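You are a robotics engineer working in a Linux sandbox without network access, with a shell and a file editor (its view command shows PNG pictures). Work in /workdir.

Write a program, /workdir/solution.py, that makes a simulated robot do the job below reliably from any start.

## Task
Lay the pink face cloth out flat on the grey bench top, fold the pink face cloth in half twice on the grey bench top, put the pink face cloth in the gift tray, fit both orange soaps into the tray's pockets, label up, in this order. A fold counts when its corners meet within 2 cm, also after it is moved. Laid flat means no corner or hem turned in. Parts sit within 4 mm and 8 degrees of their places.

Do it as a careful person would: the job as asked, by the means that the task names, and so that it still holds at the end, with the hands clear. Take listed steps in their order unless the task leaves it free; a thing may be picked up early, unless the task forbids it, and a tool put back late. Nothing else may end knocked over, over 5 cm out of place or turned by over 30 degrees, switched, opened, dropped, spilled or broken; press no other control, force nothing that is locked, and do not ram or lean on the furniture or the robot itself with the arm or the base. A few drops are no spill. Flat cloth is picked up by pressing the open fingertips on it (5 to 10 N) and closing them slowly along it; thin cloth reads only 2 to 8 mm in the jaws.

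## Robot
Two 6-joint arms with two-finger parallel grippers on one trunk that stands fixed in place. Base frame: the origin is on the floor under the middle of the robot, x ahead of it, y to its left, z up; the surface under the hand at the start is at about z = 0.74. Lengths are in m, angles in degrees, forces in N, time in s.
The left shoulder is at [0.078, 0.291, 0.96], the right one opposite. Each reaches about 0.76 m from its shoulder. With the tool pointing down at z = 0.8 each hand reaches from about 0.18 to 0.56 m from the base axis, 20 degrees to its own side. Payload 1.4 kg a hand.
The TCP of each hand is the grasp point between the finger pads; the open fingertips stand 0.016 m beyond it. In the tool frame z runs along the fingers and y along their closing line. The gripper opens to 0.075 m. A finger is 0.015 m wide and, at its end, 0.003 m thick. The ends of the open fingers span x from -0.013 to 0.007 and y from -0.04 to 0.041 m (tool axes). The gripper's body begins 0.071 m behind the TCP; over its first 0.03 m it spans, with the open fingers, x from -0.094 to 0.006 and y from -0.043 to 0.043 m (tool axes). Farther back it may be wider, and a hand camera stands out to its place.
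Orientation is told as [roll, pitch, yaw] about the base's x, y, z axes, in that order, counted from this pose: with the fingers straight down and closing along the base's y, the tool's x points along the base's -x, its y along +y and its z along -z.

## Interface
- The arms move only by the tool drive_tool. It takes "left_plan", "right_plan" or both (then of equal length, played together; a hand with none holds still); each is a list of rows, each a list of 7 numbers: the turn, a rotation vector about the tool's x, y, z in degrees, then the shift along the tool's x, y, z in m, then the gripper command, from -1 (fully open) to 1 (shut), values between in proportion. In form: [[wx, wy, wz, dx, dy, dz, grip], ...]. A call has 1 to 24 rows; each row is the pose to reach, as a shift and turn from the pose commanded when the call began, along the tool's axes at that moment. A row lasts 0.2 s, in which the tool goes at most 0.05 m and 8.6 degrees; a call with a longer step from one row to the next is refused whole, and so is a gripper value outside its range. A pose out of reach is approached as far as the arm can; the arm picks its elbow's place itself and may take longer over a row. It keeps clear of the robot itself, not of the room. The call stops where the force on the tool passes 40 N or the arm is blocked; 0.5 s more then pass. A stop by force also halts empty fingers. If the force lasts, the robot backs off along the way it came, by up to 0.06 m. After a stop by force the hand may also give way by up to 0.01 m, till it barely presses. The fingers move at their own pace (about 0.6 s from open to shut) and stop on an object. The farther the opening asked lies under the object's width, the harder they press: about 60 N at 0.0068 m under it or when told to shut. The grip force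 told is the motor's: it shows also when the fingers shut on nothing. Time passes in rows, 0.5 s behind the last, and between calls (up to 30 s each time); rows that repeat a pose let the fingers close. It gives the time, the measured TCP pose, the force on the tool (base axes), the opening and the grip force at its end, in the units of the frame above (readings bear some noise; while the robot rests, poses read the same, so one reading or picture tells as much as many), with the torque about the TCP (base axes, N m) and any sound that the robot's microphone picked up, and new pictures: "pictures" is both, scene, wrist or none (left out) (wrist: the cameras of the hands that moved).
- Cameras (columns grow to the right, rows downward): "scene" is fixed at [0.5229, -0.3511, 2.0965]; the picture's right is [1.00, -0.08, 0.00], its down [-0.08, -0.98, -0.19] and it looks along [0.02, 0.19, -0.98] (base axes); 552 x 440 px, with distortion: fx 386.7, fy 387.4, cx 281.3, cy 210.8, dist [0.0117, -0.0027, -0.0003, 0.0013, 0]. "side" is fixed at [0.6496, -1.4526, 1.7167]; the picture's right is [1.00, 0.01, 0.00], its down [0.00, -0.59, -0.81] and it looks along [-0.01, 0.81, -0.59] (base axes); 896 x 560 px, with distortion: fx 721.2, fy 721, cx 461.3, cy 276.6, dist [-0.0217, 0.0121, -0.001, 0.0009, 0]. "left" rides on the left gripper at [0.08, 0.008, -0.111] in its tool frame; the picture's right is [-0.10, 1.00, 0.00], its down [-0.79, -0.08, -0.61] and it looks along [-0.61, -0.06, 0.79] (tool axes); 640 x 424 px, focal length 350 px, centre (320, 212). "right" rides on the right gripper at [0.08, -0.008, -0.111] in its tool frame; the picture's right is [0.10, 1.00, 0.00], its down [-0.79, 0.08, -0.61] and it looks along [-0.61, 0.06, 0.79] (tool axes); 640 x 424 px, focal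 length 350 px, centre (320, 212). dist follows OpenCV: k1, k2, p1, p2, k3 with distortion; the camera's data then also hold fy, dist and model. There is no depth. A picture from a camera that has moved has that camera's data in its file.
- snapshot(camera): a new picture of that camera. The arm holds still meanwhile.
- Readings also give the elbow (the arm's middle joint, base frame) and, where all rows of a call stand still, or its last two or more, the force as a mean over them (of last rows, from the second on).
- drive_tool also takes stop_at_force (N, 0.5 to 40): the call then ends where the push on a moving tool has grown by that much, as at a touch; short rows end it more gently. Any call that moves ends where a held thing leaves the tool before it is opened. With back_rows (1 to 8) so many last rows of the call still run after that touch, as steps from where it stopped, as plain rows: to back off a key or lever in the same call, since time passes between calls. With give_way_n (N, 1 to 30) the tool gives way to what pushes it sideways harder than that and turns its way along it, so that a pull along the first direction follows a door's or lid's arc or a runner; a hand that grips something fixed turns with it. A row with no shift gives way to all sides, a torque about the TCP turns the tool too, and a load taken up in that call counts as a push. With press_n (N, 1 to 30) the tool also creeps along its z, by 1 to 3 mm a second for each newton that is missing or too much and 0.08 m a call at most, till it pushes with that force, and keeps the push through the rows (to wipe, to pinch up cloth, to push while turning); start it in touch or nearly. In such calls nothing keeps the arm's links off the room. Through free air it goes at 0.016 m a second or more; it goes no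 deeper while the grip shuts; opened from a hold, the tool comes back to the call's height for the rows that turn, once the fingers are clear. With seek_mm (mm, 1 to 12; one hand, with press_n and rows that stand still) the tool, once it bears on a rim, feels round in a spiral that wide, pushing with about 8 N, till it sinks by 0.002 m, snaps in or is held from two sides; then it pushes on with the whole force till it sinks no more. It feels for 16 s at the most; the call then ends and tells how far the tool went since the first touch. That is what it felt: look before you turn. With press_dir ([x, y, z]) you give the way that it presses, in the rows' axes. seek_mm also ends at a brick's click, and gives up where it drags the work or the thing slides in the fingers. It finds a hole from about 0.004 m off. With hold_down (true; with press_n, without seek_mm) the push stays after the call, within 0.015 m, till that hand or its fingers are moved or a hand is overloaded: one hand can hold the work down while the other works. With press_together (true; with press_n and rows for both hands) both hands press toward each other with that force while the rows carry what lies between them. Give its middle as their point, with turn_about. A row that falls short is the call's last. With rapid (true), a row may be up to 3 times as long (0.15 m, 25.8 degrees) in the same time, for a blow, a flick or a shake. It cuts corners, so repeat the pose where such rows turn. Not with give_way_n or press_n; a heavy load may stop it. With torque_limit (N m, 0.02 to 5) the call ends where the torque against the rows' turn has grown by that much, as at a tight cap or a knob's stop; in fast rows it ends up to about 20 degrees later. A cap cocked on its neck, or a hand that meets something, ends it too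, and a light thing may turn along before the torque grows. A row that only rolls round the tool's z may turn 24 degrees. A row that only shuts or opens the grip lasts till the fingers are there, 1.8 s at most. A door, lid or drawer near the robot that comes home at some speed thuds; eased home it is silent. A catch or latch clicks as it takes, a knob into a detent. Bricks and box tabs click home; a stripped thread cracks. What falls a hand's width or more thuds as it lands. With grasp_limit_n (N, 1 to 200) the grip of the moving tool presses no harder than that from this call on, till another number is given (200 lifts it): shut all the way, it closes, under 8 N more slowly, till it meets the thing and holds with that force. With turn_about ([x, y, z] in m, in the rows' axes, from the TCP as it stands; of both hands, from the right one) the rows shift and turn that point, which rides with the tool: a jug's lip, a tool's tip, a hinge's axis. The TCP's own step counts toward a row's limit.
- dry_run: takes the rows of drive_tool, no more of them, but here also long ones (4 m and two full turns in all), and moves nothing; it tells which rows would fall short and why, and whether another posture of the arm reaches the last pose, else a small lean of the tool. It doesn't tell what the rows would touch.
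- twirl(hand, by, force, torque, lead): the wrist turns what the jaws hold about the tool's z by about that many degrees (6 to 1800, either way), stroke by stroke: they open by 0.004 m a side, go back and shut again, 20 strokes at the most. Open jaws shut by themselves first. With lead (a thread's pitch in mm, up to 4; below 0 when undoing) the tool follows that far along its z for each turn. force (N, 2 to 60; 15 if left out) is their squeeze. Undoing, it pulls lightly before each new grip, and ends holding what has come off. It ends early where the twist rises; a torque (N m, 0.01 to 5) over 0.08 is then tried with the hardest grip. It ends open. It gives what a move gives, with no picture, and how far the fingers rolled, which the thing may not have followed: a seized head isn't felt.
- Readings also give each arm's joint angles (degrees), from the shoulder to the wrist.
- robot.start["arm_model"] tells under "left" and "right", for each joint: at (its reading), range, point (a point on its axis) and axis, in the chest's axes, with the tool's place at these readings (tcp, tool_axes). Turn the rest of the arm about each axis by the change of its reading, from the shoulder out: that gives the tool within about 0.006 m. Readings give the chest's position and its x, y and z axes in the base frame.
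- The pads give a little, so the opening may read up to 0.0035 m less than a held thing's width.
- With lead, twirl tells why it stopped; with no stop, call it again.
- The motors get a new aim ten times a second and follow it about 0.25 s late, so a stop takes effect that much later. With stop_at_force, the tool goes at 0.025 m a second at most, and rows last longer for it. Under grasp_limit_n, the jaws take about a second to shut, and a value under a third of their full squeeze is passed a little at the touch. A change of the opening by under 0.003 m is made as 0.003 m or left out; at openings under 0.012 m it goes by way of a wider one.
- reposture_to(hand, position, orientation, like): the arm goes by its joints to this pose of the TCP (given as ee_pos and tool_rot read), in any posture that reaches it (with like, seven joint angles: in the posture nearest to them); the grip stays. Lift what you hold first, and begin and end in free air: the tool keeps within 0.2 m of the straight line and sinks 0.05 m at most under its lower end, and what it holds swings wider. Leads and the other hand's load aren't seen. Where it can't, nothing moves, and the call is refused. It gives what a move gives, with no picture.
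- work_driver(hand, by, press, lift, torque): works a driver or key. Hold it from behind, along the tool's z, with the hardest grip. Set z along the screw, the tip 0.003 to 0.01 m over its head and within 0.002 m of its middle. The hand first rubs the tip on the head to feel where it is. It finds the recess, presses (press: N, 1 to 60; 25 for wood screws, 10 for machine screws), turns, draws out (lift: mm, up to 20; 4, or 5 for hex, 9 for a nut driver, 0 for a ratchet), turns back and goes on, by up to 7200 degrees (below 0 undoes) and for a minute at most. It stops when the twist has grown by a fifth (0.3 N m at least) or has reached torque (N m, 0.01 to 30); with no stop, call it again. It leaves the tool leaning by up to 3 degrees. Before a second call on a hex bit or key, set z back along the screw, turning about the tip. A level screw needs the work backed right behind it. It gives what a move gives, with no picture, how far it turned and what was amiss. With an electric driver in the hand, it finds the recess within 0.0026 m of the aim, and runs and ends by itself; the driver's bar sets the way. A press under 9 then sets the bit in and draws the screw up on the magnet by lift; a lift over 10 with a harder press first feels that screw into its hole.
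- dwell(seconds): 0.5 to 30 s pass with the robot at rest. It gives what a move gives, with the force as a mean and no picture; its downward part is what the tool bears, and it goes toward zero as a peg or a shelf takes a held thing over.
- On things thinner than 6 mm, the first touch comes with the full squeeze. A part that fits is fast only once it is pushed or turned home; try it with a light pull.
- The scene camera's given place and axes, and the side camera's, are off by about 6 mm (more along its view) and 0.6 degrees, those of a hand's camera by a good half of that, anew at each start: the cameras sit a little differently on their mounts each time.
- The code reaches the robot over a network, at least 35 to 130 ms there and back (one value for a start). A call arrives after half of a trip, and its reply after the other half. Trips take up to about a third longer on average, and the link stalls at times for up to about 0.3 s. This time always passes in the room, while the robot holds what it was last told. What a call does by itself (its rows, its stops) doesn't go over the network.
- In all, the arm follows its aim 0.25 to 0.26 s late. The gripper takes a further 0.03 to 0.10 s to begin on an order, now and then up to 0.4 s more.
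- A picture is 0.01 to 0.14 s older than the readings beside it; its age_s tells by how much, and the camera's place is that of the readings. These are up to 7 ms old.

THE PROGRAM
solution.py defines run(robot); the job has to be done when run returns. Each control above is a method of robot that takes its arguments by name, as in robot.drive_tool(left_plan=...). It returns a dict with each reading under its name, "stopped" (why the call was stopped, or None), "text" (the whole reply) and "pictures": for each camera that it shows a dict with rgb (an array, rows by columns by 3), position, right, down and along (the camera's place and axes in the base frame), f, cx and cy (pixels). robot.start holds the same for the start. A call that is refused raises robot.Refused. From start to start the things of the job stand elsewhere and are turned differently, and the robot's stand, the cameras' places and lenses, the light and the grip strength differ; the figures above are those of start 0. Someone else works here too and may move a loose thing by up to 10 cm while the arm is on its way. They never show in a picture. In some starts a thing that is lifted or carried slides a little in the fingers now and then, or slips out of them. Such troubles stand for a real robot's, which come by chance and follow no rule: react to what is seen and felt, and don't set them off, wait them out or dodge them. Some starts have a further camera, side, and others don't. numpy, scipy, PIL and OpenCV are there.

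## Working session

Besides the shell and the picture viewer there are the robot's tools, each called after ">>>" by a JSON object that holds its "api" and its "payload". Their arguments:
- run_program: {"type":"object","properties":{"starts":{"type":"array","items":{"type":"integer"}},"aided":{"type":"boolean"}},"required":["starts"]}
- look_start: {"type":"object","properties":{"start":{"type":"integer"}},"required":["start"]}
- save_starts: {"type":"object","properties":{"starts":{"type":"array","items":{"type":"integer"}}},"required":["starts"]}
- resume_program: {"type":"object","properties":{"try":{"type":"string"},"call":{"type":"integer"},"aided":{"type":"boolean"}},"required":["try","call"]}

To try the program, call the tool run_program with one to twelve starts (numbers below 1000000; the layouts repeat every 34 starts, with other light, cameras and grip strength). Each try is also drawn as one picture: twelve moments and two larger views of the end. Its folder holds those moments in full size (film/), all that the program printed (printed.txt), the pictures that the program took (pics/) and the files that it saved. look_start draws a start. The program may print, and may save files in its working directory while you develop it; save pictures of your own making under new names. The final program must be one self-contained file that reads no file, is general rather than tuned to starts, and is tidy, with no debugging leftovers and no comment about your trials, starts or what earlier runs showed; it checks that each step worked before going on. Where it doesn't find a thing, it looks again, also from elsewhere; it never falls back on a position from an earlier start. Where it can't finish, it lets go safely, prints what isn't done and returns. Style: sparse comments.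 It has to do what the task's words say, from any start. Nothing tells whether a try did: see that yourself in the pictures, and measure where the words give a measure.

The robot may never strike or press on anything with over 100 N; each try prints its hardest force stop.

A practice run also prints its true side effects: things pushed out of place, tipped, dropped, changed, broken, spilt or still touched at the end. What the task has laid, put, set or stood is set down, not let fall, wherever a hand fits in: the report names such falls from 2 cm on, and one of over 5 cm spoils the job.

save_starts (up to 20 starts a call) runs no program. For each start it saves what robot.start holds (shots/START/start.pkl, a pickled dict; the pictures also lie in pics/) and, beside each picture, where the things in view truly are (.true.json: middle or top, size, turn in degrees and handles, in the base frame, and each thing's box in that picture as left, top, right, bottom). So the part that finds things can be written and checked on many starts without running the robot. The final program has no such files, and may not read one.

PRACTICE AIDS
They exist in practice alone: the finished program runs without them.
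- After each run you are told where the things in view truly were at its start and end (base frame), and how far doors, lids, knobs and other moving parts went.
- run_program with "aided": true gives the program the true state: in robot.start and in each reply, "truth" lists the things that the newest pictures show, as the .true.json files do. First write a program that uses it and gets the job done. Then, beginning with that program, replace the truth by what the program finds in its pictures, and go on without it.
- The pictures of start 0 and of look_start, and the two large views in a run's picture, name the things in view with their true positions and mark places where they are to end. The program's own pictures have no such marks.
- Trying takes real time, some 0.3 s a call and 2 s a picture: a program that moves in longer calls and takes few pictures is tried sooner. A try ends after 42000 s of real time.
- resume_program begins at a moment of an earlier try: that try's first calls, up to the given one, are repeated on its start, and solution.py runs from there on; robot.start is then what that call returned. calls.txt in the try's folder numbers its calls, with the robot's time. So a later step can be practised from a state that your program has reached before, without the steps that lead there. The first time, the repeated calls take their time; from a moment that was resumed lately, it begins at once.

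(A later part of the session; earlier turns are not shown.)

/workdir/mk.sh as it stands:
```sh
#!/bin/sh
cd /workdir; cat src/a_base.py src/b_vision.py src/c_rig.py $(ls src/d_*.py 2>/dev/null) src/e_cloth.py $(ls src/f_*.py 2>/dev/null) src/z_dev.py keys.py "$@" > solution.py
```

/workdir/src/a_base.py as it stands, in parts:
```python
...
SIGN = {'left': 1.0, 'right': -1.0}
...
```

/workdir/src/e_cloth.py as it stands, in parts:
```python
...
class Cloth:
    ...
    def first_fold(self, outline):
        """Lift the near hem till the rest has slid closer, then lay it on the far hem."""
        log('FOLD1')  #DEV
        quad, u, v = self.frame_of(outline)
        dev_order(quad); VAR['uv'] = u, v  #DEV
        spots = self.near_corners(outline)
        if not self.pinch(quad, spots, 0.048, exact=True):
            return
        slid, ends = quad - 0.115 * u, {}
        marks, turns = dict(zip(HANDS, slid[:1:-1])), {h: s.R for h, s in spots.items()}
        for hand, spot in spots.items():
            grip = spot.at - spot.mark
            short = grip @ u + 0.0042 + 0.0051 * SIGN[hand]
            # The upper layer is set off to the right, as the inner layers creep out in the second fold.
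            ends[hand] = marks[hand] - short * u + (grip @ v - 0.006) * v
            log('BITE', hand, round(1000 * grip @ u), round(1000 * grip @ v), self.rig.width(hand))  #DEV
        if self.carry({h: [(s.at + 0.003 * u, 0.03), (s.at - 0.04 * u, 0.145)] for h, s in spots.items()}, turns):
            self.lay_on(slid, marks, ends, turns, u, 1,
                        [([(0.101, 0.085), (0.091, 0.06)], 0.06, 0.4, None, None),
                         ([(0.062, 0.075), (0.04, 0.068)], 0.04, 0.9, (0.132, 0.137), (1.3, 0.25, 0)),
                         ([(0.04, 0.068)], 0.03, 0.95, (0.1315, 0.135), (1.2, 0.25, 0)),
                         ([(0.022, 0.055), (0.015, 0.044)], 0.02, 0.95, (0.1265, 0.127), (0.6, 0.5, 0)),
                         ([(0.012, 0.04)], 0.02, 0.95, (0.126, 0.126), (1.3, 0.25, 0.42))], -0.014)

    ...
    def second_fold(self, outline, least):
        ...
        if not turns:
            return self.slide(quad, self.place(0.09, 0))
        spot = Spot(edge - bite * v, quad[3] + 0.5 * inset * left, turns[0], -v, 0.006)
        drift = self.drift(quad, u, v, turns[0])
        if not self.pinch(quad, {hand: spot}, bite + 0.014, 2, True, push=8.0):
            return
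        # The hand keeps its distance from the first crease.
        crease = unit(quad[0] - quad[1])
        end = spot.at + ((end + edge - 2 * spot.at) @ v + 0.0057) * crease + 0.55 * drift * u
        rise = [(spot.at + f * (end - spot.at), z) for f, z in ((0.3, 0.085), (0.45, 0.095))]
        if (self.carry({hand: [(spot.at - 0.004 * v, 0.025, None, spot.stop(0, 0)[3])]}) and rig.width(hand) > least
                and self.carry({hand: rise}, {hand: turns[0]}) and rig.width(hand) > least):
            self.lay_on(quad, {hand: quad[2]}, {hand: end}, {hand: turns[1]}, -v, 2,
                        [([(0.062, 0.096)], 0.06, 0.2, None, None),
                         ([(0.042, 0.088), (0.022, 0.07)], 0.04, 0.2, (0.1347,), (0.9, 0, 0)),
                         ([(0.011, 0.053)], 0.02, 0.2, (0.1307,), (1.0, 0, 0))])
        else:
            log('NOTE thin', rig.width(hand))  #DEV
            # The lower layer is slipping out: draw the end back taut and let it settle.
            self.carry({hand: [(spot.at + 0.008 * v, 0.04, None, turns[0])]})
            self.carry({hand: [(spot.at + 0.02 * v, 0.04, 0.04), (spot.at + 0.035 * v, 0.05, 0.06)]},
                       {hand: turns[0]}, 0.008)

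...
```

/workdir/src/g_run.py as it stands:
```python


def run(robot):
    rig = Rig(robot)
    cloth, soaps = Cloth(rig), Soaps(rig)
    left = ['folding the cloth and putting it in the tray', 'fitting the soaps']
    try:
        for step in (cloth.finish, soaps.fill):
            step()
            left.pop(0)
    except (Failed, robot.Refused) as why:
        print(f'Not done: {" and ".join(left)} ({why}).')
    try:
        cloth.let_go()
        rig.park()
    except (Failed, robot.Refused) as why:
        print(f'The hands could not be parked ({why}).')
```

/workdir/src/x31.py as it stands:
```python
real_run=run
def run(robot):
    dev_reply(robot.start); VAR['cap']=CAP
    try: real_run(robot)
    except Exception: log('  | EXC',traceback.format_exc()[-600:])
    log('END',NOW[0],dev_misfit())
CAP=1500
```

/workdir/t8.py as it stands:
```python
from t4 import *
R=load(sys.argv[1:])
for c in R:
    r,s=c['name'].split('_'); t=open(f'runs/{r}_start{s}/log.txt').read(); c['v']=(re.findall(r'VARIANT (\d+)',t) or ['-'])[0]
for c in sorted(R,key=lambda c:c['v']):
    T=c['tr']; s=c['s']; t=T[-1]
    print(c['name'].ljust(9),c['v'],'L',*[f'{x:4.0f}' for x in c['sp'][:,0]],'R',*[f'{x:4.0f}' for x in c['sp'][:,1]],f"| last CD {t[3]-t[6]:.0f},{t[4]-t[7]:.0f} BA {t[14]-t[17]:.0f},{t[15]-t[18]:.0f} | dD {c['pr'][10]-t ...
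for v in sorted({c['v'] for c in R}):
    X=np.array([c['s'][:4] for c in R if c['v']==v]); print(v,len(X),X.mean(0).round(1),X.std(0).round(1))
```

```bash
cd /workdir; python3 - <<'E'
s=open('src/e_cloth.py').read()
for a,b in (("@ v + 0.0057) * crease","@ v + 0.0079) * crease"),("(0.1347,)","(0.1336,)"),("(0.1307,)","(0.1296,)"),
 ("0.0042 + 0.0051 * SIGN","0.0039 + 0.0061 * SIGN"),("(grip @ v - 0.006)","(grip @ v - 0.007)"),
 ("(0.132, 0.137)","(0.1324, 0.1363)"),("(0.1315, 0.135)","(0.1319, 0.1343)"),("(0.1265, 0.127)","(0.1269, 0.1263)"),("(0.126, 0.126)","(0.1264, 0.1253)")):
    assert s.count(a)==1,a; s=s.replace(a,b)
open('src/e_cloth.py','w').write(s)
E
sed -i 's/CAP=1500/CAP=900/' src/x31.py; ./mk.sh src/g_run.py src/x31.py; W=0.0104 SEQ="[0,1,2,3,4,4,6]" timeout 500 python3 fake.py 4; grep EXC -A12 log.txt; grep -E "tray now|STOW|END" log.txt; cat l18.py | head -40; sed -n 1,204p src/a_base.py
```

```text
exec(''.join(open(f'src/{n}.py').read() for n in ('a_base','b_vision','c_rig','d_things','e_cloth','f_soap'))+'\ndef log(*a): pass\n')
class O:
    def __init__(s,q): s.q=q
    def quad(s): return s.q
job=Cloth(None); job.tray=tray=level_pose([0.61,0.133],0.772,-43)
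def sq(near,a):
    u=heading(a); v=left_of(u); return np.array([near+x*u+y*v for x,y in ((0,CLOTH/2),(0,-CLOTH/2),(CLOTH,-CLOTH/2),(CLOTH,CLOTH/2))])
for a in (0,10,20):
  for near in ((0.22,0.37),(0.24,0.37),(0.24,0.39),(0.26,0.39),(0.26,0.41),(0.28,0.41),(0.26,0.35),(0.28,0.35),(0.3,0.37)):
    job.near=np.array(near); job.ahead=heading(a); q=sq(job.near,a)
    pts=np.array([q[i]+f*(q[(i+1)%4]-q[i]) for i in range(4) for f in np.linspace(0,1,20)])
    gap=np.linalg.norm(np.maximum(abs(job.in_tray(pts))-TRAY[:2],0),axis=1).min()
    sp=job.near_corners(O(q))
    far=max(norm(job.lay_stop(h,0.34,0)[0]-base_of(h)[:2]) for h in HANDS)
    print(a,near,'gap',round(gap,3),sp and {h:round(pitch_of(s.R)) for h,s in sp.items()},'far',round(far,2))
s=Soaps(None)
for p in ((0.439,0.045),(0.482,-0.02)):
  for k in (0,1):
    s.seated={k}; r=s.plan(level_pose(p,0.764,-56),tray); print(p,k,r and (r[0],r[2:],np.round(r[1][1],2).tolist()))
"""Spread a face cloth, fold it twice, lay it in the gift tray and seat two soaps."""
import itertools
import math
import re

import cv2
import numpy as np
from scipy.optimize import least_squares
from scipy.spatial.transform import Rotation as Rot

BENCH = 0.74
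TIP = 0.016
SPAN = 0.075
CLOTH = 0.265
SIGN = {'left': 1.0, 'right': -1.0}
HANDS = tuple(SIGN)
UP = np.array([0.0, 0.0, 1.0])
DOWN = np.diag([-1.0, 1.0, -1.0])


class Failed(Exception):
    """A step that did not work."""


# ---------------------------------------------------------------- geometry

def norm(v):
    return float(np.linalg.norm(v))


def unit(v):
    return np.asarray(v, float) / max(norm(v), 1e-9)


def bearing(v):
    return math.degrees(math.atan2(v[1], v[0]))


def heading(a):
    return np.array([math.cos(math.radians(a)), math.sin(math.radians(a))])


def left_of(v):
    return np.array([-v[1], v[0]])


def wrap(a, period=360):
    return (a + period / 2) % period - period / 2


def rx(a):
    c, s = math.cos(a), math.sin(a)
    return np.array([[1, 0, 0], [0, c, -s], [0, s, c]])


def ry(a):
    c, s = math.cos(a), math.sin(a)
    return np.array([[c, 0, s], [0, 1, 0], [-s, 0, c]])


def rz(a):
    c, s = math.cos(a), math.sin(a)
    return np.array([[c, -s, 0], [s, c, 0], [0, 0, 1]])


def turn_of(vector):
    return cv2.Rodrigues(np.asarray(vector, float))[0]


def turn_between(a, b):
    return Rot.from_matrix(a.T @ b).as_rotvec()


def tool(yaw, pitch=0.0, roll=0.0):
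    """Fingers down and closing across `yaw`; pitch points them along it, roll to its left."""
    return rz(math.radians(yaw)) @ rx(math.radians(roll)) @ ry(-math.radians(pitch)) @ DOWN


def over(xy, height, R):
    """TCP position that has the fingertips `height` above the bench at xy."""
    return np.array([xy[0], xy[1], BENCH + height]) - TIP * R[:, 2]


def tips(p, R):
    return p + TIP * R[:, 2]


# ---------------------------------------------------------------- arm model

UPPER, FORE, WRIST, BEND = 0.264, 0.2522, 0.0737, math.radians(13.76)
HAND = np.array([0.044, 0.0, 0.1666])
LIMITS = np.radians([[-144, 169], [-84, 114], [38, 171], [-82, 82], [7, 173], [-112, 112]])
STIFFNESS = np.array([80.0, 80.0, 80.0, 10.0, 10.0, 10.0])
FRICTION = np.radians([0.3, 1.2, 0.9, 0.65, 0.4, 0.55])
# Spheres round the gripper, the wrist and the camera: tool x, y, z and radius.
BULK = np.array([[0, 0.03, 0, 0.012], [0, -0.03, 0, 0.012], [-0.02, 0.04, -0.09, 0.022],
                 [-0.02, -0.04, -0.09, 0.022], [-0.06, 0, -0.095, 0.045],
                 [-0.044, 0, -0.1666, 0.069], [0.09, 0, -0.111, 0.02]])
PLATFORM = np.array([0.175, 0.41, 0.865])


def base_of(hand):
    return np.array([0.06, 0.3 * SIGN[hand], 0.96])


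def forward(hand, q):
    """TCP position, orientation and position Jacobian at joint angles q."""
    s = SIGN[hand]
    A = rz(-s * q[0])

    def link(a):
        return A[:, 0] * math.sin(a) + UP * math.cos(a)

    shoulder = base_of(hand) + 0.02 * A[:, 0]
    elbow = shoulder + UPPER * link(q[1])
    knuckle = elbow + FORE * link(q[1] + q[2] - BEND)
    pitch = q[1] + q[2] + q[3]
    wrist = knuckle + WRIST * link(pitch)
    B = A @ ry(pitch - math.pi)
    C = B @ rx(s * (q[4] - math.pi / 2))
    R = C @ rz(s * q[5]) @ DOWN
    p = wrist + R @ HAND
    axes = np.array([-s * UP, A[:, 1], A[:, 1], A[:, 1], s * B[:, 0], s * C[:, 2]])
    points = np.array([base_of(hand), shoulder, elbow, knuckle, wrist, wrist])
    return p, R, np.cross(axes, p - points).T


def inverse(hand, p, R):
    s = SIGN[hand]
    w = p - R @ HAND - base_of(hand)
    azimuth = math.atan2(w[1], w[0])
    M = rz(-azimuth) @ R @ DOWN
    pitch = math.atan2(M[0, 2], M[2, 2]) + math.pi
    x = math.hypot(w[0], w[1]) - 0.02 - WRIST * math.sin(pitch)
    z = w[2] - WRIST * math.cos(pitch)
    k = (x * x + z * z - UPPER ** 2 - FORE ** 2) / (2 * UPPER * FORE)
    if abs(k) > 1:
        return None
    bend = math.acos(k)
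    lift = math.atan2(x, z) - math.atan2(FORE * math.sin(bend), UPPER + FORE * k)
    side = math.asin(-max(-1.0, min(1.0, M[1, 2])))
    return np.array([-s * azimuth, lift, bend + BEND, pitch - lift - bend - BEND,
                     s * side + math.pi / 2, s * math.atan2(M[1, 0], M[1, 1])])


def reaches(hand, p, R):
    q = inverse(hand, p, R)
    if q is None or (q < LIMITS[:, 0]).any() or (q > LIMITS[:, 1]).any():
        return False
    centres = p + BULK[:, :3] @ R.T
    beyond = np.maximum(np.c_[centres[:, 0], abs(centres[:, 1]), centres[:, 2]] - PLATFORM, 0)
    post = np.linalg.norm(centres[:, :2] - base_of(hand)[:2], axis=1) - 0.06
    return bool((np.minimum(np.linalg.norm(beyond, axis=1), post) > BULK[:, 3]).all())


def gap_between(a, b):
    """Free room between two grippers at poses a and b."""
    ca, cb = a[0] + BULK[:, :3] @ a[1].T, b[0] + BULK[:, :3] @ b[1].T
    return float((np.linalg.norm(ca[:, None] - cb, axis=2) - BULK[:, 3, None] - BULK[:, 3]).min())


def leaning(hand, xy, height, R):
    """The pose nearest to R with the fingertips at a place, leaning as far as the reach needs."""
    out = unit(np.asarray(xy) - base_of(hand)[:2])
    axis = np.array([out[1], -out[0], 0])
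    for twist in (0, 10, -10, 20, -20, 35, -35):
        for tilt in [*range(0, 76, 2), *range(-2, -30, -2)]:
            Q = turn_of(axis * math.radians(tilt)) @ rz(math.radians(twist)) @ R
            if reaches(hand, over(xy, height, Q), Q):
                return over(xy, height, Q), Q
    raise Failed(f'the {hand} hand cannot reach [{xy[0]:.2f}, {xy[1]:.2f}]')


def grasps(hand, xy, wanted, slack=0):
    """Ways to set the fingertips down at xy, near one of the (yaw, roll) wanted: (cost, orientation)."""
    found = []
    margin = 0.012 * unit(np.asarray(xy) - base_of(hand)[:2])
    for rank, (yaw, roll) in enumerate(wanted):
        for off in range(-slack, slack + 1, 10 if slack > 20 else 5):
            for pitch in range(-32, 37, 4):
                R = tool(yaw + off, pitch, roll)
                if all(reaches(hand, over(xy + k * margin, z, R), R) for k, z in ((-0.5, -0.02), (1, 0), (1, 0.04))):
                    found.append((abs(off) + 0.7 * abs(pitch) + 12 * rank, R))
    return sorted(found, key=lambda f: f[0])


def across(direction):
    """Both ways of closing the fingers across a direction."""
    return [(bearing(direction), 0), (bearing(direction) + 180, 0)]


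def along(inward, lean):
    """Both ways of closing the fingers along a direction, pointing into it by `lean`."""
    return [(bearing(inward) - 90, lean), (bearing(inward) + 90, -lean)]


def yaw_of(R):
    return bearing(R[:, 1]) - 90


def pitch_of(R):
    return math.degrees(math.asin(R[:2, 2] @ heading(yaw_of(R))))

Traceback (most recent call last):
  File "/workdir/fake.py", line 37, in <module>
    f=Fake(n); G['run'](f); print(n,f.st['time_s'])
  File "/workdir/fake.py", line 11, in __init__
    v=View(s.start['pictures']['scene']); v.balance(); o=find_cloth(v); s.polys[0]=o.points; t=find_tray(v); G['find_tray']=lambda view,*a:t; s.polys.append(points_of(t,BED+np.array([[1,1,0],[-1,1,0],[-1,-1,0],[1,-1,0]])*0.068)[:,:2])
                                          ~~~~~~~~~^^
TypeError: View.balance() missing 1 required positional argument: 'region'
```

View /workdir/shots/18/pics/000_scene.png

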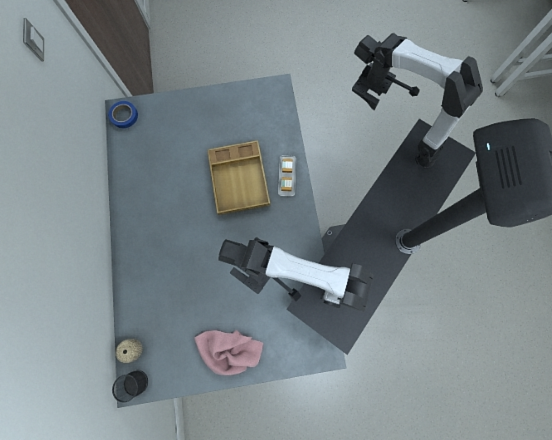

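```bash
cd /workdir; sed -i 's/v.balance();/v.balance(v.seen);/' fake.py; W=0.0104 SEQ="[0,1,2,3,4,4,6]" timeout 500 python3 fake.py 4; grep EXC -A12 log.txt; grep -E "tray now|STOW|END" log.txt
```

```text
Not done: fitting the soaps (a soap is not to be seen).
4 312.6000000000001
STOW
  tray now None {'rough': -0.11, 'follow': (0.0, 0.06)}
END 312.6000000000001  tray [0.444, -0.238] -79.0
```

>>> {"api": "run_program", "payload": {"starts": [1156,1159,1161,1163,1165,1168,1171,1173,1175,1177,1178,1180], "aided": true}}

```text
start 1156: the program ran to its end; ended at 314 s after 234 calls; force stops 0; side effects: none; picture: runs/086_start1156/film.png
truly, at the start (base frame, m): pink face cloth middle [0.621, 0.231, 0.757], its own corners [[0.614, 0.257, 0.742], [0.493, 0.218, 0.745], [0.547, 0.137, 0.75], [0.703, 0.164, 0.743]], 41% lying open; grey bench top top [0.595, -0.13, 0.74], turned -90.0 degrees; gift tray top [0.548, -0.199, 0.745], turned 151.0 degrees; wooden gift tray middle [0.521, -0.184, 0.756], turned 151.0 degrees; lemongrass guest soap middle [0.28, -0.236, 0.754], turned -98.0 degrees; lemongrass guest soap middle [0.269, -0.313, 0.754], turned -98.0 degrees; white soap tray middle [0.275, -0.274, 0.744], turned -98.0 degrees
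truly, at the end (base frame, m): pink face cloth middle [0.56, -0.206, 0.76], its own corners [[0.602, -0.275, 0.766], [0.583, -0.288, 0.762], [0.583, -0.29, 0.75], [0.587, -0.284, 0.748]], 26% lying open; grey bench top top [0.595, -0.13, 0.74], turned -90.0 degrees; gift tray top [0.548, -0.199, 0.745], turned 151.0 degrees; wooden gift tray middle [0.521, -0.184, 0.756], turned 151.0 degrees; lemongrass guest soap middle [0.412, -0.177, 0.771], turned -119.0 degrees; lemongrass guest soap middle [0.457, -0.095, 0.771], turned -119.0 degrees; white soap tray middle [0.275, -0.274, 0.744], turned -98.0 degrees

start 1159: the program ran to its end; ended at 320 s after 236 calls; force stops 0; side effects: none; picture: runs/086_start1159/film.png
truly, at the start (base frame, m): pink face cloth middle [0.609, 0.209, 0.757], its own corners [[0.583, 0.229, 0.743], [0.484, 0.196, 0.745], [0.522, 0.184, 0.76], [0.68, 0.132, 0.744]], 36% lying open; grey bench top top [0.545, -0.18, 0.74], turned -90.0 degrees; gift tray top [0.497, -0.19, 0.745], turned -136.0 degrees; wooden gift tray middle [0.475, -0.211, 0.756], turned -136.0 degrees; lemongrass guest soap middle [0.235, -0.256, 0.754], turned -84.0 degrees; lemongrass guest soap middle [0.244, -0.333, 0.754], turned -84.0 degrees; white soap tray middle [0.24, -0.295, 0.744], turned -84.0 degrees
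truly, at the end (base frame, m): pink face cloth middle [0.516, -0.206, 0.759], its own corners [[0.529, -0.286, 0.77], [0.516, -0.298, 0.767], [0.517, -0.298, 0.749], [0.521, -0.289, 0.748]], 26% lying open; grey bench top top [0.545, -0.18, 0.74], turned -90.0 degrees; gift tray top [0.497, -0.19, 0.745], turned -136.0 degrees; wooden gift tray middle [0.475, -0.211, 0.756], turned -136.0 degrees; lemongrass guest soap middle [0.371, -0.248, 0.771], turned -46.0 degrees; lemongrass guest soap middle [0.436, -0.314, 0.771], turned -46.0 degrees; white soap tray middle [0.24, -0.295, 0.744], turned -84.0 degrees

start 1161: the program ran to its end; ended at 390 s after 268 calls; force stops 0; side effects: none; picture: runs/086_start1161/film.png
truly, at the start (base frame, m): pink face cloth middle [0.594, 0.407, 0.757], its own corners [[0.586, 0.433, 0.743], [0.467, 0.4, 0.745], [0.505, 0.36, 0.759], [0.668, 0.336, 0.743]], 39% lying open; grey bench top top [0.595, -0.03, 0.74], turned -90.0 degrees; gift tray top [0.557, -0.186, 0.745], turned -109.0 degrees; wooden gift tray middle [0.547, -0.215, 0.756], turned -109.0 degrees; lemongrass guest soap middle [0.295, -0.103, 0.754], turned -91.0 degrees; lemongrass guest soap middle [0.294, -0.181, 0.754], turned -91.0 degrees; white soap tray middle [0.295, -0.142, 0.744], turned -91.0 degrees
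truly, at the end (base frame, m): pink face cloth middle [0.571, -0.189, 0.76], its own corners [[0.61, -0.258, 0.767], [0.608, -0.272, 0.766], [0.6, -0.279, 0.748], [0.6, -0.267, 0.748]], 27% lying open; grey bench top top [0.595, -0.03, 0.74], turned -90.0 degrees; gift tray top [0.556, -0.186, 0.745], turned -109.0 degrees; wooden gift tray middle [0.546, -0.215, 0.756], turned -109.0 degrees; lemongrass guest soap middle [0.558, -0.325, 0.771], turned 162.0 degrees; lemongrass guest soap middle [0.472, -0.295, 0.771], turned 161.0 degrees; white soap tray middle [0.295, -0.142, 0.744], turned -91.0 degrees

start 1163: the program ran to its end; ended at 350 s after 231 calls; force stops 0; side effects: none; picture: runs/086_start1163/film.png
truly, at the start (base frame, m): pink face cloth middle [0.592, 0.236, 0.757], its own corners [[0.582, 0.262, 0.743], [0.467, 0.206, 0.746], [0.527, 0.141, 0.753], [0.682, 0.185, 0.743]], 40% lying open; grey bench top top [0.545, -0.13, 0.74], turned -90.0 degrees; gift tray top [0.512, -0.282, 0.745], turned -116.0 degrees; wooden gift tray middle [0.499, -0.31, 0.756], turned -116.0 degrees; lemongrass guest soap middle [0.248, -0.222, 0.754], turned -95.0 degrees; lemongrass guest soap middle [0.241, -0.3, 0.754], turned -95.0 degrees; white soap tray middle [0.244, -0.261, 0.744], turned -95.0 degrees
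truly, at the end (base frame, m): pink face cloth middle [0.528, -0.294, 0.76], its own corners [[0.575, -0.367, 0.767], [0.56, -0.38, 0.759], [0.553, -0.381, 0.749], [0.557, -0.372, 0.748]], 26% lying open; grey bench top top [0.545, -0.13, 0.74], turned -90.0 degrees; gift tray top [0.512, -0.282, 0.745], turned -116.0 degrees; wooden gift tray middle [0.498, -0.31, 0.756], turned -116.0 degrees; lemongrass guest soap middle [0.497, -0.421, 0.771], turned 154.0 degrees; lemongrass guest soap middle [0.414, -0.38, 0.771], turned 155.0 degrees; white soap tray middle [0.244, -0.261, 0.744], turned -95.0 degrees

start 1165: the program ran to its end; ended at 382 s after 265 calls; force stops 0; side effects: none; picture: runs/086_start1165/film.png
truly, at the start (base frame, m): pink face cloth middle [0.583, 0.406, 0.758], its own corners [[0.58, 0.433, 0.743], [0.454, 0.407, 0.745], [0.494, 0.385, 0.762], [0.651, 0.328, 0.743]], 37% lying open; grey bench top top [0.595, -0.03, 0.74], turned -90.0 degrees; gift tray top [0.553, -0.059, 0.745], turned -146.0 degrees; wooden gift tray middle [0.527, -0.076, 0.756], turned -146.0 degrees; lemongrass guest soap middle [0.293, -0.106, 0.754], turned -103.0 degrees; lemongrass guest soap middle [0.276, -0.182, 0.754], turned -103.0 degrees; white soap tray middle [0.285, -0.144, 0.744], turned -103.0 degrees
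truly, at the end (base frame, m): pink face cloth middle [0.565, -0.073, 0.758], its own corners [[0.557, -0.157, 0.767], [0.544, -0.162, 0.758], [0.55, -0.167, 0.748], [0.564, -0.148, 0.748]], 27% lying open; grey bench top top [0.595, -0.03, 0.74], turned -90.0 degrees; gift tray top [0.553, -0.058, 0.745], turned -146.0 degrees; wooden gift tray middle [0.527, -0.076, 0.756], turned -146.0 degrees; lemongrass guest soap middle [0.42, -0.094, 0.771], turned -56.0 degrees; lemongrass guest soap middle [0.47, -0.169, 0.771], turned 124.0 degrees; white soap tray middle [0.285, -0.143, 0.744], turned -103.0 degrees

start 1168: the program ran to its end; ended at 406 s after 294 calls; force stops 0; side effects: none; picture: runs/086_start1168/film.png
truly, at the start (base frame, m): pink face cloth middle [0.586, 0.335, 0.757], its own corners [[0.568, 0.353, 0.743], [0.461, 0.325, 0.745], [0.501, 0.309, 0.765], [0.659, 0.258, 0.744]], 37% lying open; grey bench top top [0.545, -0.08, 0.74], turned -90.0 degrees; gift tray top [0.424, -0.212, 0.745], turned -77.0 degrees; wooden gift tray middle [0.431, -0.242, 0.756], turned -77.0 degrees; lemongrass guest soap middle [0.242, -0.153, 0.754], turned -98.0 degrees; lemongrass guest soap middle [0.231, -0.231, 0.754], turned -98.0 degrees; white soap tray middle [0.236, -0.192, 0.744], turned -98.0 degrees
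truly, at the end (base frame, m): pink face cloth middle [0.441, -0.214, 0.759], its own corners [[0.518, -0.249, 0.767], [0.518, -0.266, 0.758], [0.519, -0.265, 0.748], [0.519, -0.253, 0.748]], 26% lying open; grey bench top top [0.545, -0.08, 0.74], turned -90.0 degrees; gift tray top [0.424, -0.212, 0.745], turned -77.0 degrees; wooden gift tray middle [0.431, -0.242, 0.756], turned -77.0 degrees; lemongrass guest soap middle [0.408, -0.35, 0.771], turned -167.0 degrees; lemongrass guest soap middle [0.499, -0.329, 0.771], turned 13.0 degrees; white soap tray middle [0.236, -0.192, 0.744], turned -98.0 degrees

start 1171: the program ran to its end; ended at 449 s after 328 calls; force stops 0; side effects: none; picture: runs/086_start1171/film.png
truly, at the start (base frame, m): pink face cloth middle [0.577, 0.357, 0.756], its own corners [[0.576, 0.386, 0.742], [0.455, 0.392, 0.747], [0.476, 0.28, 0.743], [0.635, 0.267, 0.743]], 45% lying open; grey bench top top [0.545, -0.08, 0.74], turned -90.0 degrees; gift tray top [0.455, -0.114, 0.745], turned -107.0 degrees; wooden gift tray middle [0.446, -0.144, 0.756], turned -107.0 degrees; lemongrass guest soap middle [0.247, -0.171, 0.754], turned -91.0 degrees; lemongrass guest soap middle [0.246, -0.249, 0.754], turned -91.0 degrees; white soap tray middle [0.247, -0.21, 0.744], turned -91.0 degrees
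truly, at the end (base frame, m): pink face cloth middle [0.474, -0.181, 0.76], its own corners [[0.522, -0.25, 0.767], [0.505, -0.261, 0.759], [0.517, -0.264, 0.751], [0.51, -0.257, 0.748]], 26% lying open; grey bench top top [0.545, -0.08, 0.74], turned -90.0 degrees; gift tray top [0.458, -0.174, 0.745], turned -107.0 degrees; wooden gift tray middle [0.449, -0.204, 0.756], turned -107.0 degrees; lemongrass guest soap middle [0.375, -0.286, 0.771], turned 163.0 degrees; lemongrass guest soap middle [0.463, -0.314, 0.771], turned 163.0 degrees; white soap tray middle [0.247, -0.209, 0.744], turned -91.0 degrees

start 1173: the program ran to its end; ended at 331 s after 236 calls; force stops 0; side effects: none; picture: runs/086_start1173/film.png
truly, at the start (base frame, m): pink face cloth middle [0.605, 0.187, 0.758], its own corners [[0.597, 0.212, 0.743], [0.477, 0.178, 0.745], [0.516, 0.142, 0.761], [0.68, 0.114, 0.743]], 38% lying open; grey bench top top [0.595, -0.23, 0.74], turned -90.0 degrees; gift tray top [0.544, -0.348, 0.745], turned -177.0 degrees; wooden gift tray middle [0.513, -0.35, 0.756], turned -177.0 degrees; lemongrass guest soap middle [0.294, -0.308, 0.754], turned -85.0 degrees; lemongrass guest soap middle [0.301, -0.386, 0.754], turned -85.0 degrees; white soap tray middle [0.297, -0.347, 0.744], turned -85.0 degrees
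truly, at the end (base frame, m): pink face cloth middle [0.561, -0.347, 0.76], its own corners [[0.626, -0.395, 0.767], [0.621, -0.412, 0.758], [0.627, -0.414, 0.749], [0.626, -0.403, 0.748]], 26% lying open; grey bench top top [0.595, -0.23, 0.74], turned -90.0 degrees; gift tray top [0.544, -0.348, 0.745], turned -177.0 degrees; wooden gift tray middle [0.514, -0.35, 0.756], turned -177.0 degrees; lemongrass guest soap middle [0.417, -0.403, 0.771], turned -87.0 degrees; lemongrass guest soap middle [0.412, -0.311, 0.771], turned -87.0 degrees; white soap tray middle [0.297, -0.347, 0.744], turned -85.0 degrees

start 1175: the program ran to its end; ended at 409 s after 289 calls; force stops 0; side effects: none; picture: runs/086_start1175/film.png
truly, at the start (base frame, m): pink face cloth middle [0.591, 0.442, 0.758], its own corners [[0.572, 0.466, 0.743], [0.465, 0.441, 0.745], [0.5, 0.43, 0.762], [0.657, 0.361, 0.743]], 37% lying open; grey bench top top [0.595, -0.03, 0.74], turned -90.0 degrees; gift tray top [0.479, -0.28, 0.745], turned 72.0 degrees; wooden gift tray middle [0.488, -0.251, 0.756], turned 72.0 degrees; lemongrass guest soap middle [0.292, -0.131, 0.754], turned -100.0 degrees; lemongrass guest soap middle [0.278, -0.208, 0.754], turned -100.0 degrees; white soap tray middle [0.285, -0.17, 0.744], turned -100.0 degrees
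truly, at the end (base frame, m): pink face cloth middle [0.491, -0.281, 0.76], its own corners [[0.539, -0.349, 0.767], [0.529, -0.356, 0.748], [0.527, -0.365, 0.751], [0.529, -0.363, 0.762]], 26% lying open; grey bench top top [0.595, -0.03, 0.74], turned -90.0 degrees; gift tray top [0.479, -0.28, 0.745], turned 72.0 degrees; wooden gift tray middle [0.488, -0.251, 0.756], turned 72.0 degrees; lemongrass guest soap middle [0.564, -0.171, 0.771], turned 161.0 degrees; lemongrass guest soap middle [0.477, -0.141, 0.771], turned 161.0 degrees; white soap tray middle [0.285, -0.17, 0.744], turned -100.0 degrees

start 1177: the program ran to its end; ended at 329 s after 241 calls; force stops 0; side effects: none; picture: runs/086_start1177/film.png
truly, at the start (base frame, m): pink face cloth middle [0.557, 0.273, 0.755], its own corners [[0.559, 0.304, 0.742], [0.438, 0.312, 0.748], [0.453, 0.185, 0.743], [0.614, 0.181, 0.743]], 47% lying open; grey bench top top [0.545, -0.13, 0.74], turned -90.0 degrees; gift tray top [0.505, -0.283, 0.745], turned -108.0 degrees; wooden gift tray middle [0.495, -0.313, 0.756], turned -108.0 degrees; lemongrass guest soap middle [0.234, -0.212, 0.754], turned -89.0 degrees; lemongrass guest soap middle [0.236, -0.29, 0.754], turned -89.0 degrees; white soap tray middle [0.235, -0.251, 0.744], turned -89.0 degrees
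truly, at the end (base frame, m): pink face cloth middle [0.513, -0.289, 0.759], its own corners [[0.565, -0.357, 0.769], [0.558, -0.371, 0.758], [0.555, -0.37, 0.749], [0.559, -0.361, 0.748]], 26% lying open; grey bench top top [0.545, -0.13, 0.74], turned -90.0 degrees; gift tray top [0.504, -0.283, 0.745], turned -108.0 degrees; wooden gift tray middle [0.494, -0.313, 0.756], turned -108.0 degrees; lemongrass guest soap middle [0.508, -0.422, 0.771], turned 162.0 degrees; lemongrass guest soap middle [0.42, -0.394, 0.771], turned 162.0 degrees; white soap tray middle [0.235, -0.251, 0.744], turned -89.0 degrees

start 1178: the program ran to its end; ended at 443 s after 305 calls; force stops 1, the hardest at 40 N; side effects: none; picture: runs/086_start1178/film.png
truly, at the start (base frame, m): pink face cloth middle [0.577, 0.281, 0.757], its own corners [[0.554, 0.291, 0.743], [0.449, 0.281, 0.745], [0.486, 0.268, 0.76], [0.64, 0.197, 0.743]], 36% lying open; grey bench top top [0.545, -0.13, 0.74], turned -90.0 degrees; gift tray top [0.484, -0.338, 0.745], turned 144.0 degrees; wooden gift tray middle [0.459, -0.32, 0.756], turned 144.0 degrees; lemongrass guest soap middle [0.24, -0.231, 0.754], turned -90.0 degrees; lemongrass guest soap middle [0.24, -0.309, 0.754], turned -90.0 degrees; white soap tray middle [0.24, -0.27, 0.744], turned -90.0 degrees
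truly, at the end (base frame, m): pink face cloth middle [0.495, -0.348, 0.761], its own corners [[0.513, -0.429, 0.769], [0.503, -0.429, 0.748], [0.508, -0.438, 0.749], [0.505, -0.438, 0.76]], 26% lying open; grey bench top top [0.545, -0.13, 0.74], turned -90.0 degrees; gift tray top [0.484, -0.338, 0.745], turned 144.0 degrees; wooden gift tray middle [0.459, -0.32, 0.756], turned 144.0 degrees; lemongrass guest soap middle [0.404, -0.225, 0.771], turned -126.0 degrees; lemongrass guest soap middle [0.35, -0.299, 0.771], turned -126.0 degrees; white soap tray middle [0.24, -0.27, 0.744], turned -90.0 degrees

start 1180: the program ran to its end; ended at 388 s after 278 calls; force stops 0; side effects: none; picture: runs/086_start1180/film.png
truly, at the start (base frame, m): pink face cloth middle [0.573, 0.309, 0.758], its own corners [[0.562, 0.331, 0.743], [0.447, 0.269, 0.745], [0.499, 0.247, 0.765], [0.663, 0.266, 0.744]], 37% lying open; grey bench top top [0.545, -0.08, 0.74], turned -90.0 degrees; gift tray top [0.516, -0.122, 0.745], turned -164.0 degrees; wooden gift tray middle [0.487, -0.13, 0.756], turned -164.0 degrees; lemongrass guest soap middle [0.232, -0.165, 0.754], turned -91.0 degrees; lemongrass guest soap middle [0.231, -0.243, 0.754], turned -91.0 degrees; white soap tray middle [0.232, -0.204, 0.744], turned -91.0 degrees
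truly, at the end (base frame, m): pink face cloth middle [0.52, -0.138, 0.761], its own corners [[0.5, -0.217, 0.768], [0.48, -0.217, 0.748], [0.488, -0.221, 0.752], [0.485, -0.222, 0.764]], 25% lying open; grey bench top top [0.545, -0.08, 0.74], turned -90.0 degrees; gift tray top [0.516, -0.122, 0.745], turned -164.0 degrees; wooden gift tray middle [0.486, -0.131, 0.756], turned -164.0 degrees; lemongrass guest soap middle [0.403, -0.202, 0.771], turned -74.0 degrees; lemongrass guest soap middle [0.378, -0.114, 0.771], turned -74.0 degrees; white soap tray middle [0.232, -0.204, 0.744], turned -91.0 degrees
```

```bash
cd /workdir; python3 q.py 086; python3 t8.py 086; python3 j5.py 086 085; grep -h "END" runs/086*/log.txt | cut -c1-150; grep -B6 -A6 "force" runs/086_start1178/log.txt | cut -c1-220
```

```text
086_1156 f1   0  -7  -2  -9 |f2  -6   0  -3   7  12   5 m19 |d  -1   1  -2  -6   3 -14 M24 |held  -6   1 -13   9 -10   2 w11.0 ez4 ar0.261
086_1159 f1   7  -8   9 -11 |f2  -8  -7  -8  -1   5   5 m18 |d  -1   3  -2  -3   3  -8 M18 |held   4 -15 -14 -11  -3  -7 w9.4 ez12 ar0.249
086_1161 f1   4  -9   9 -14 |f2  -9  -3  -2  -1   9   5 m21 |d  -2  -2   1  -9   3 -12 M23 |held  -4  -3 -26  -3 -15   5 w10.7 ez4 ar0.269
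086_1163 f1   1 -11   6 -10 |f2 -10   0  -9  -2   7  -6 m18 |d   0   0   3  -4   5  -8 M26 |held   0  -4  -9  -3  -5  -8 w11.5 ez5 ar0.278
086_1165 f1   8  -9   9  -8 |f2  -8 -10 -11  -1   3   5 m18 |d -14   2 -13   0 -13  -9 M24 |held  -4  -5  -5  -1 -11  -3 w10.4 ez2 ar0.277 1:again W:again
086_1168 f1  -4 -15  16 -18 |f2 -14   5 -14   6  -2  11 m15 |d   2  -3   1  -3   6 -11 M17 |held   2  -1  -5   1  -4   3 w11.5 ez11 ar0.273 -:level right  1:level right  1:again
086_1171 f1   7  -1  -5  -3 |f2   0  -8  -3   5  16  -3 m20 |d  -4  -1  -3  -2  -5  -6 M20 |held  -9  -7 -12   6 -13  -1 w10.8 ez8 ar0.276 -:stopped in r 1:again W:again W:stopped in r W:stopped in r
086_1173 f1   2 -12   4 -11 |f2  -9  -3  -7   6   8   6 m19 |d  -2   2  -2  -1   0  -6 M19 |held  -3  -5  -8   3  -6   5 w10.8 ez12 ar0.256 W:again W:again
086_1175 f1  -1  -8   2 -11 |f2  -7   0  -5   1   8   2 m16 |d  -2  -1  -2  -3   2  -9 M20 |held  -6   1 -25   2 -15   3 w10.6 ez7 ar0.260 -:doubled
086_1177 f1  -2 -13   8 -17 |f2 -12   1  -9  -1   4   2 m16 |d   2   0  -1  -1   2  -6 M16 |held   2  -5  -6  -6  -4  -3 w11.0 ez8 ar0.259 W:again
086_1178 f1   2  -9   6 -12 |f2  -7  -3  -9   1   2   7 m14 |d   2  -6   2  -7   3 -14 M12 |held  -5  -4 -17   0 -13   1 w10.7 ez8 ar0.258 1:stopped in r W:stopped in r
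086_1180 f1  -3  -4  -1 -12 |f2  -4   5  -7   7   8  11 m15 |d  10 -12  10 -14  12 -18 M21 |held  -1  -2 -20   7  -7   7 w9.9 ez4 ar0.259 1:again W:stopped in r
f1   [1.8, -8.8, 5.1, -11.3] [3.9, 3.6, 5.6, 3.8]
f2   [-7.8, -1.9, -7.2, 2.2, 6.7, 4.2] [3.5, 4.5, 3.4, 3.5, 4.5, 4.8]
d    [-0.8, -1.4, -0.7, -4.4, 1.8, -10.1] [5.2, 4.0, 5.0, 3.8, 5.8, 3.6]
fin  [-8.7, -3.3, -7.9, -2.2, 8.4, -5.9] [6.2, 4.0, 6.3, 4.4, 7.0, 3.8]
bed  [-77.1, 75.3, -89.9, 58.5] [8.3, 6.0, 5.1, 4.1]
fin CD [-16.3   3.8] [2.2 4.3] CB [0.8 1.2] [3.5 4.9] ok 7 of 12
086_1156  - L  137  139  133  133 R  135  133  129  128 | last CD -48,-7 BA -52,0 | dD -3,-14 dA -5,-10 | BA   0  -7 CD  -2  -9 z 14 14 f2  -6   0  -3   7  12   5  19
086_1159  - L  140  133  126  126 R  140  136  130  127 | last CD -52,-8 BA -37,12 | dD -9,-9 dA 3,0 | BA   7  -8 CD   9 -11 z 14 13 f2  -8  -7  -8  -1   5   5  18
086_1161  - L  142  143  136  135 R  138  136  130  129 | last CD -45,-6 BA -46,5 | dD -3,-14 dA 1,-6 | BA   4  -9 CD   9 -14 z 7 15 f2  -9  -3  -2  -1   9   5  21
086_1163  - L  139  138  126  126 R  136  134  124  124 | last CD -54,-7 BA -47,4 | dD -13,-8 dA -1,-2 | BA   1 -11 CD   6 -10 z 12 14 f2 -10   0  -9  -2   7  -6  18
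086_1165  - L  135  135  122  124 R  134  134  131  128 | last CD -57,-2 BA -37,5 | dD 5,-3 dA 12,0 | BA   8  -9 CD   9  -8 z 9 16 f2  -8 -10 -11  -1   3   5  18
086_1168  - L  143  138  132  132 R  141  130  130  129 | last CD -50,-2 BA -41,4 | dD -12,-4 dA 1,-1 | BA  -4 -15 CD  16 -18 z 10 13 f2 -14   5 -14   6  -2  11  15
086_1171  - L  131  128  127  128 R  142  140  132  134 | last CD -70,-5 BA -39,3 | dD 0,-18 dA 4,-10 | BA   7  -1 CD  -5  -3 z 8 16 f2   0  -8  -3   5  16  -3  20
086_1173  - L  133  137  131  130 R  138  133  124  124 | last CD -56,-15 BA -50,3 | dD 5,-15 dA -7,-4 | BA   2 -12 CD   4 -11 z 12 16 f2  -9  -3  -7   6   8   6  19
086_1175  - L  132  132  130  131 R  137  132  132  132 | last CD -64,-16 BA -49,1 | dD -6,-13 dA 5,-8 | BA  -1  -8 CD   2 -11 z 8 15 f2  -7   0  -5   1   8   2  16
086_1177  - L  140  136  130  130 R  141  129  127  128 | last CD -61,-6 BA -58,3 | dD -11,-5 dA -5,-5 | BA  -2 -13 CD   8 -17 z 8 17 f2 -12   1  -9  -1   4   2  16
086_1178  - L  126  132  129  127 R  132  134  131  132 | last CD -67,-9 BA -55,0 | dD -16,-4 dA 9,2 | BA   2  -9 CD   6 -12 z 9 10 f2  -7  -3  -9   1   2   7  14
086_1180  - L  131  132  130  129 R  130  131  130  129 | last CD -63,-9 BA -45,5 | dD 5,-4 dA 2,-2 | BA  -3  -4 CD  -1 -12 z 12 13 f2  -4   5  -7   7   8  11  15
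- 12 [  1.8  -8.8   5.1 -11.3] [3.9 3.6 5.6 3.8]
        BAal CDal midal BAx DCx midx
f2  [ -7.8 -13.9   3.6  -1.9   1.9   4.2] [3.6 2.3 2.6 4.4 4.1 3.4]
d   [-0.8 -2.4  1.  -1.4 -5.7 -6.5] [4.5 2.  2.4 3.3 1.9 2.1]
f1  [  1.8  -8.8   5.1 -11.3] [3.7 4.  4.8 3.2]
fin [ -8.7 -16.3   4.6  -3.3  -3.8  -2.4] [4.8 2.5 3.6 4.6 3.5 3.3] 12 23
0 shift BAal midal BAx DCx midx [-2.3 -4.3  0.9  4.  -0.3] 81 60 [76, 96, 85]
0.4 shift BAal midal BAx DCx midx [-1.8 -4.3  0.1  1.4  0.2] 76 59 [86, 96, 83]
1 shift BAal midal BAx DCx midx [-1.5 -4.3 -0.3 -0.1  0.5] 71 56 [90, 96, 81]
END 313.7 true [0.5 1.3 0. ] 0 0 true [-0.6  0.9  0. ] 0 0 tray [0.521, -0.184] 151.0
END 319.5 true [ 0.6 -0.5  0. ] 0 0 true [0.8 0.4 0. ] 0 0 tray [0.475, -0.211] -136.0
END 389.4 true [ 1.  -0.1  0. ] 1 0 true [2.3 0.3 0. ] 0 0 tray [0.546, -0.215] -109.0
END 350.3 true [ 1.6 -0.2  0. ] 0 0 true [1.4 0.3 0. ] 1 0 tray [0.498, -0.31] -116.0
END 381.9 true [1.3 1.2 0. ] -0 0 true [-1.   0.7  0. ] 0 0 tray [0.527, -0.076] -146.0
END 406.0 true [-0.5 -0.1  0. ] 0 0 true [ 0.5 -0.1  0. ] 0 0 tray [0.431, -0.242] -77.0
END 449.4 true [-0.6 -0.1  0. ] 0 180 true [-0.7 -1.1  0. ] 0 0 tray [0.449, -0.204] -107.0
END 331.0 true [1.7 0.4 0. ] 0 0 true [1.9 0.2 0. ] 0 0 tray [0.514, -0.35] -177.0
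END 409.1 true [-1.4  0.4  0. ] -1 0 true [-1.7 -1.2  0. ] -1 0 tray [0.488, -0.251] 72.0
END 328.9 true [0.8 0.7 0. ] 0 0 true [0.9 0.1 0. ] 0 0 tray [0.494, -0.313] -108.0
END 443.4 true [ 1.7 -0.3  0. ] 0 0 true [ 0.9 -0.5  0. ] 0 0 tray [0.459, -0.32] 144.0
END 387.5 true [-0.8  0.6  0. ] 0 0 true [0.1 0.9 0. ] 0 0 tray [0.486, -0.131] -164.0
LOOK t=162/266 area=1.03 angles=[100, 96, 90, 104] open=1.0 top=0.754 oc=[[0.544, 0.294, 0.743], [0.558, 0.025, 0.744], [0.292, 0.014, 0.747], [0.285, 0.28, 0.751]]
FOLD1
  sight left [ 6. -7.] [-17.  -7.] 0.97
  sight right [-1. -4.] [-16.  -4.] 0.97
  sight left [-1.  2.] [-11. -14.] 0.97
  sight right [1. 0.] [-18.  -8.] 0.97
  | ['stopped in row 3 (left hand): the force on the tool passed its limit at 40 N (the readings are from after the stop); the commanded pose is now the measured one']
  touch   t=176 l p=[0.295 0.255 0.764] e=[0. 0. 0.] rot=[ 12. -13. -90.] F=[-0. -0.  4.] w=0.0479 ff=0.0
  touch   t=176 r p=[0.298 0.021 0.762] e=[0. 0. 0.] rot=[-12. -13.  95.] F=[-1. -1.  1.] w=0.0483 ff=0.0
  level left 3.9 1.7
  level right -1.1 -0.0
  touch   t=180 l p=[0.298 0.255 0.761] e=[-1.1  0.5  2.1] rot=[ -3. -14. -86.] F=[-1. -1. 10.] w=0.0479 ff=0.0
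  touch   t=180 r p=[0.303 0.023 0.76 ] e=[-0.5 -3.1  2.6] rot=[  3. -14.  92.] F=[0. 1. 8.] w=0.0483 ff=0.0
```

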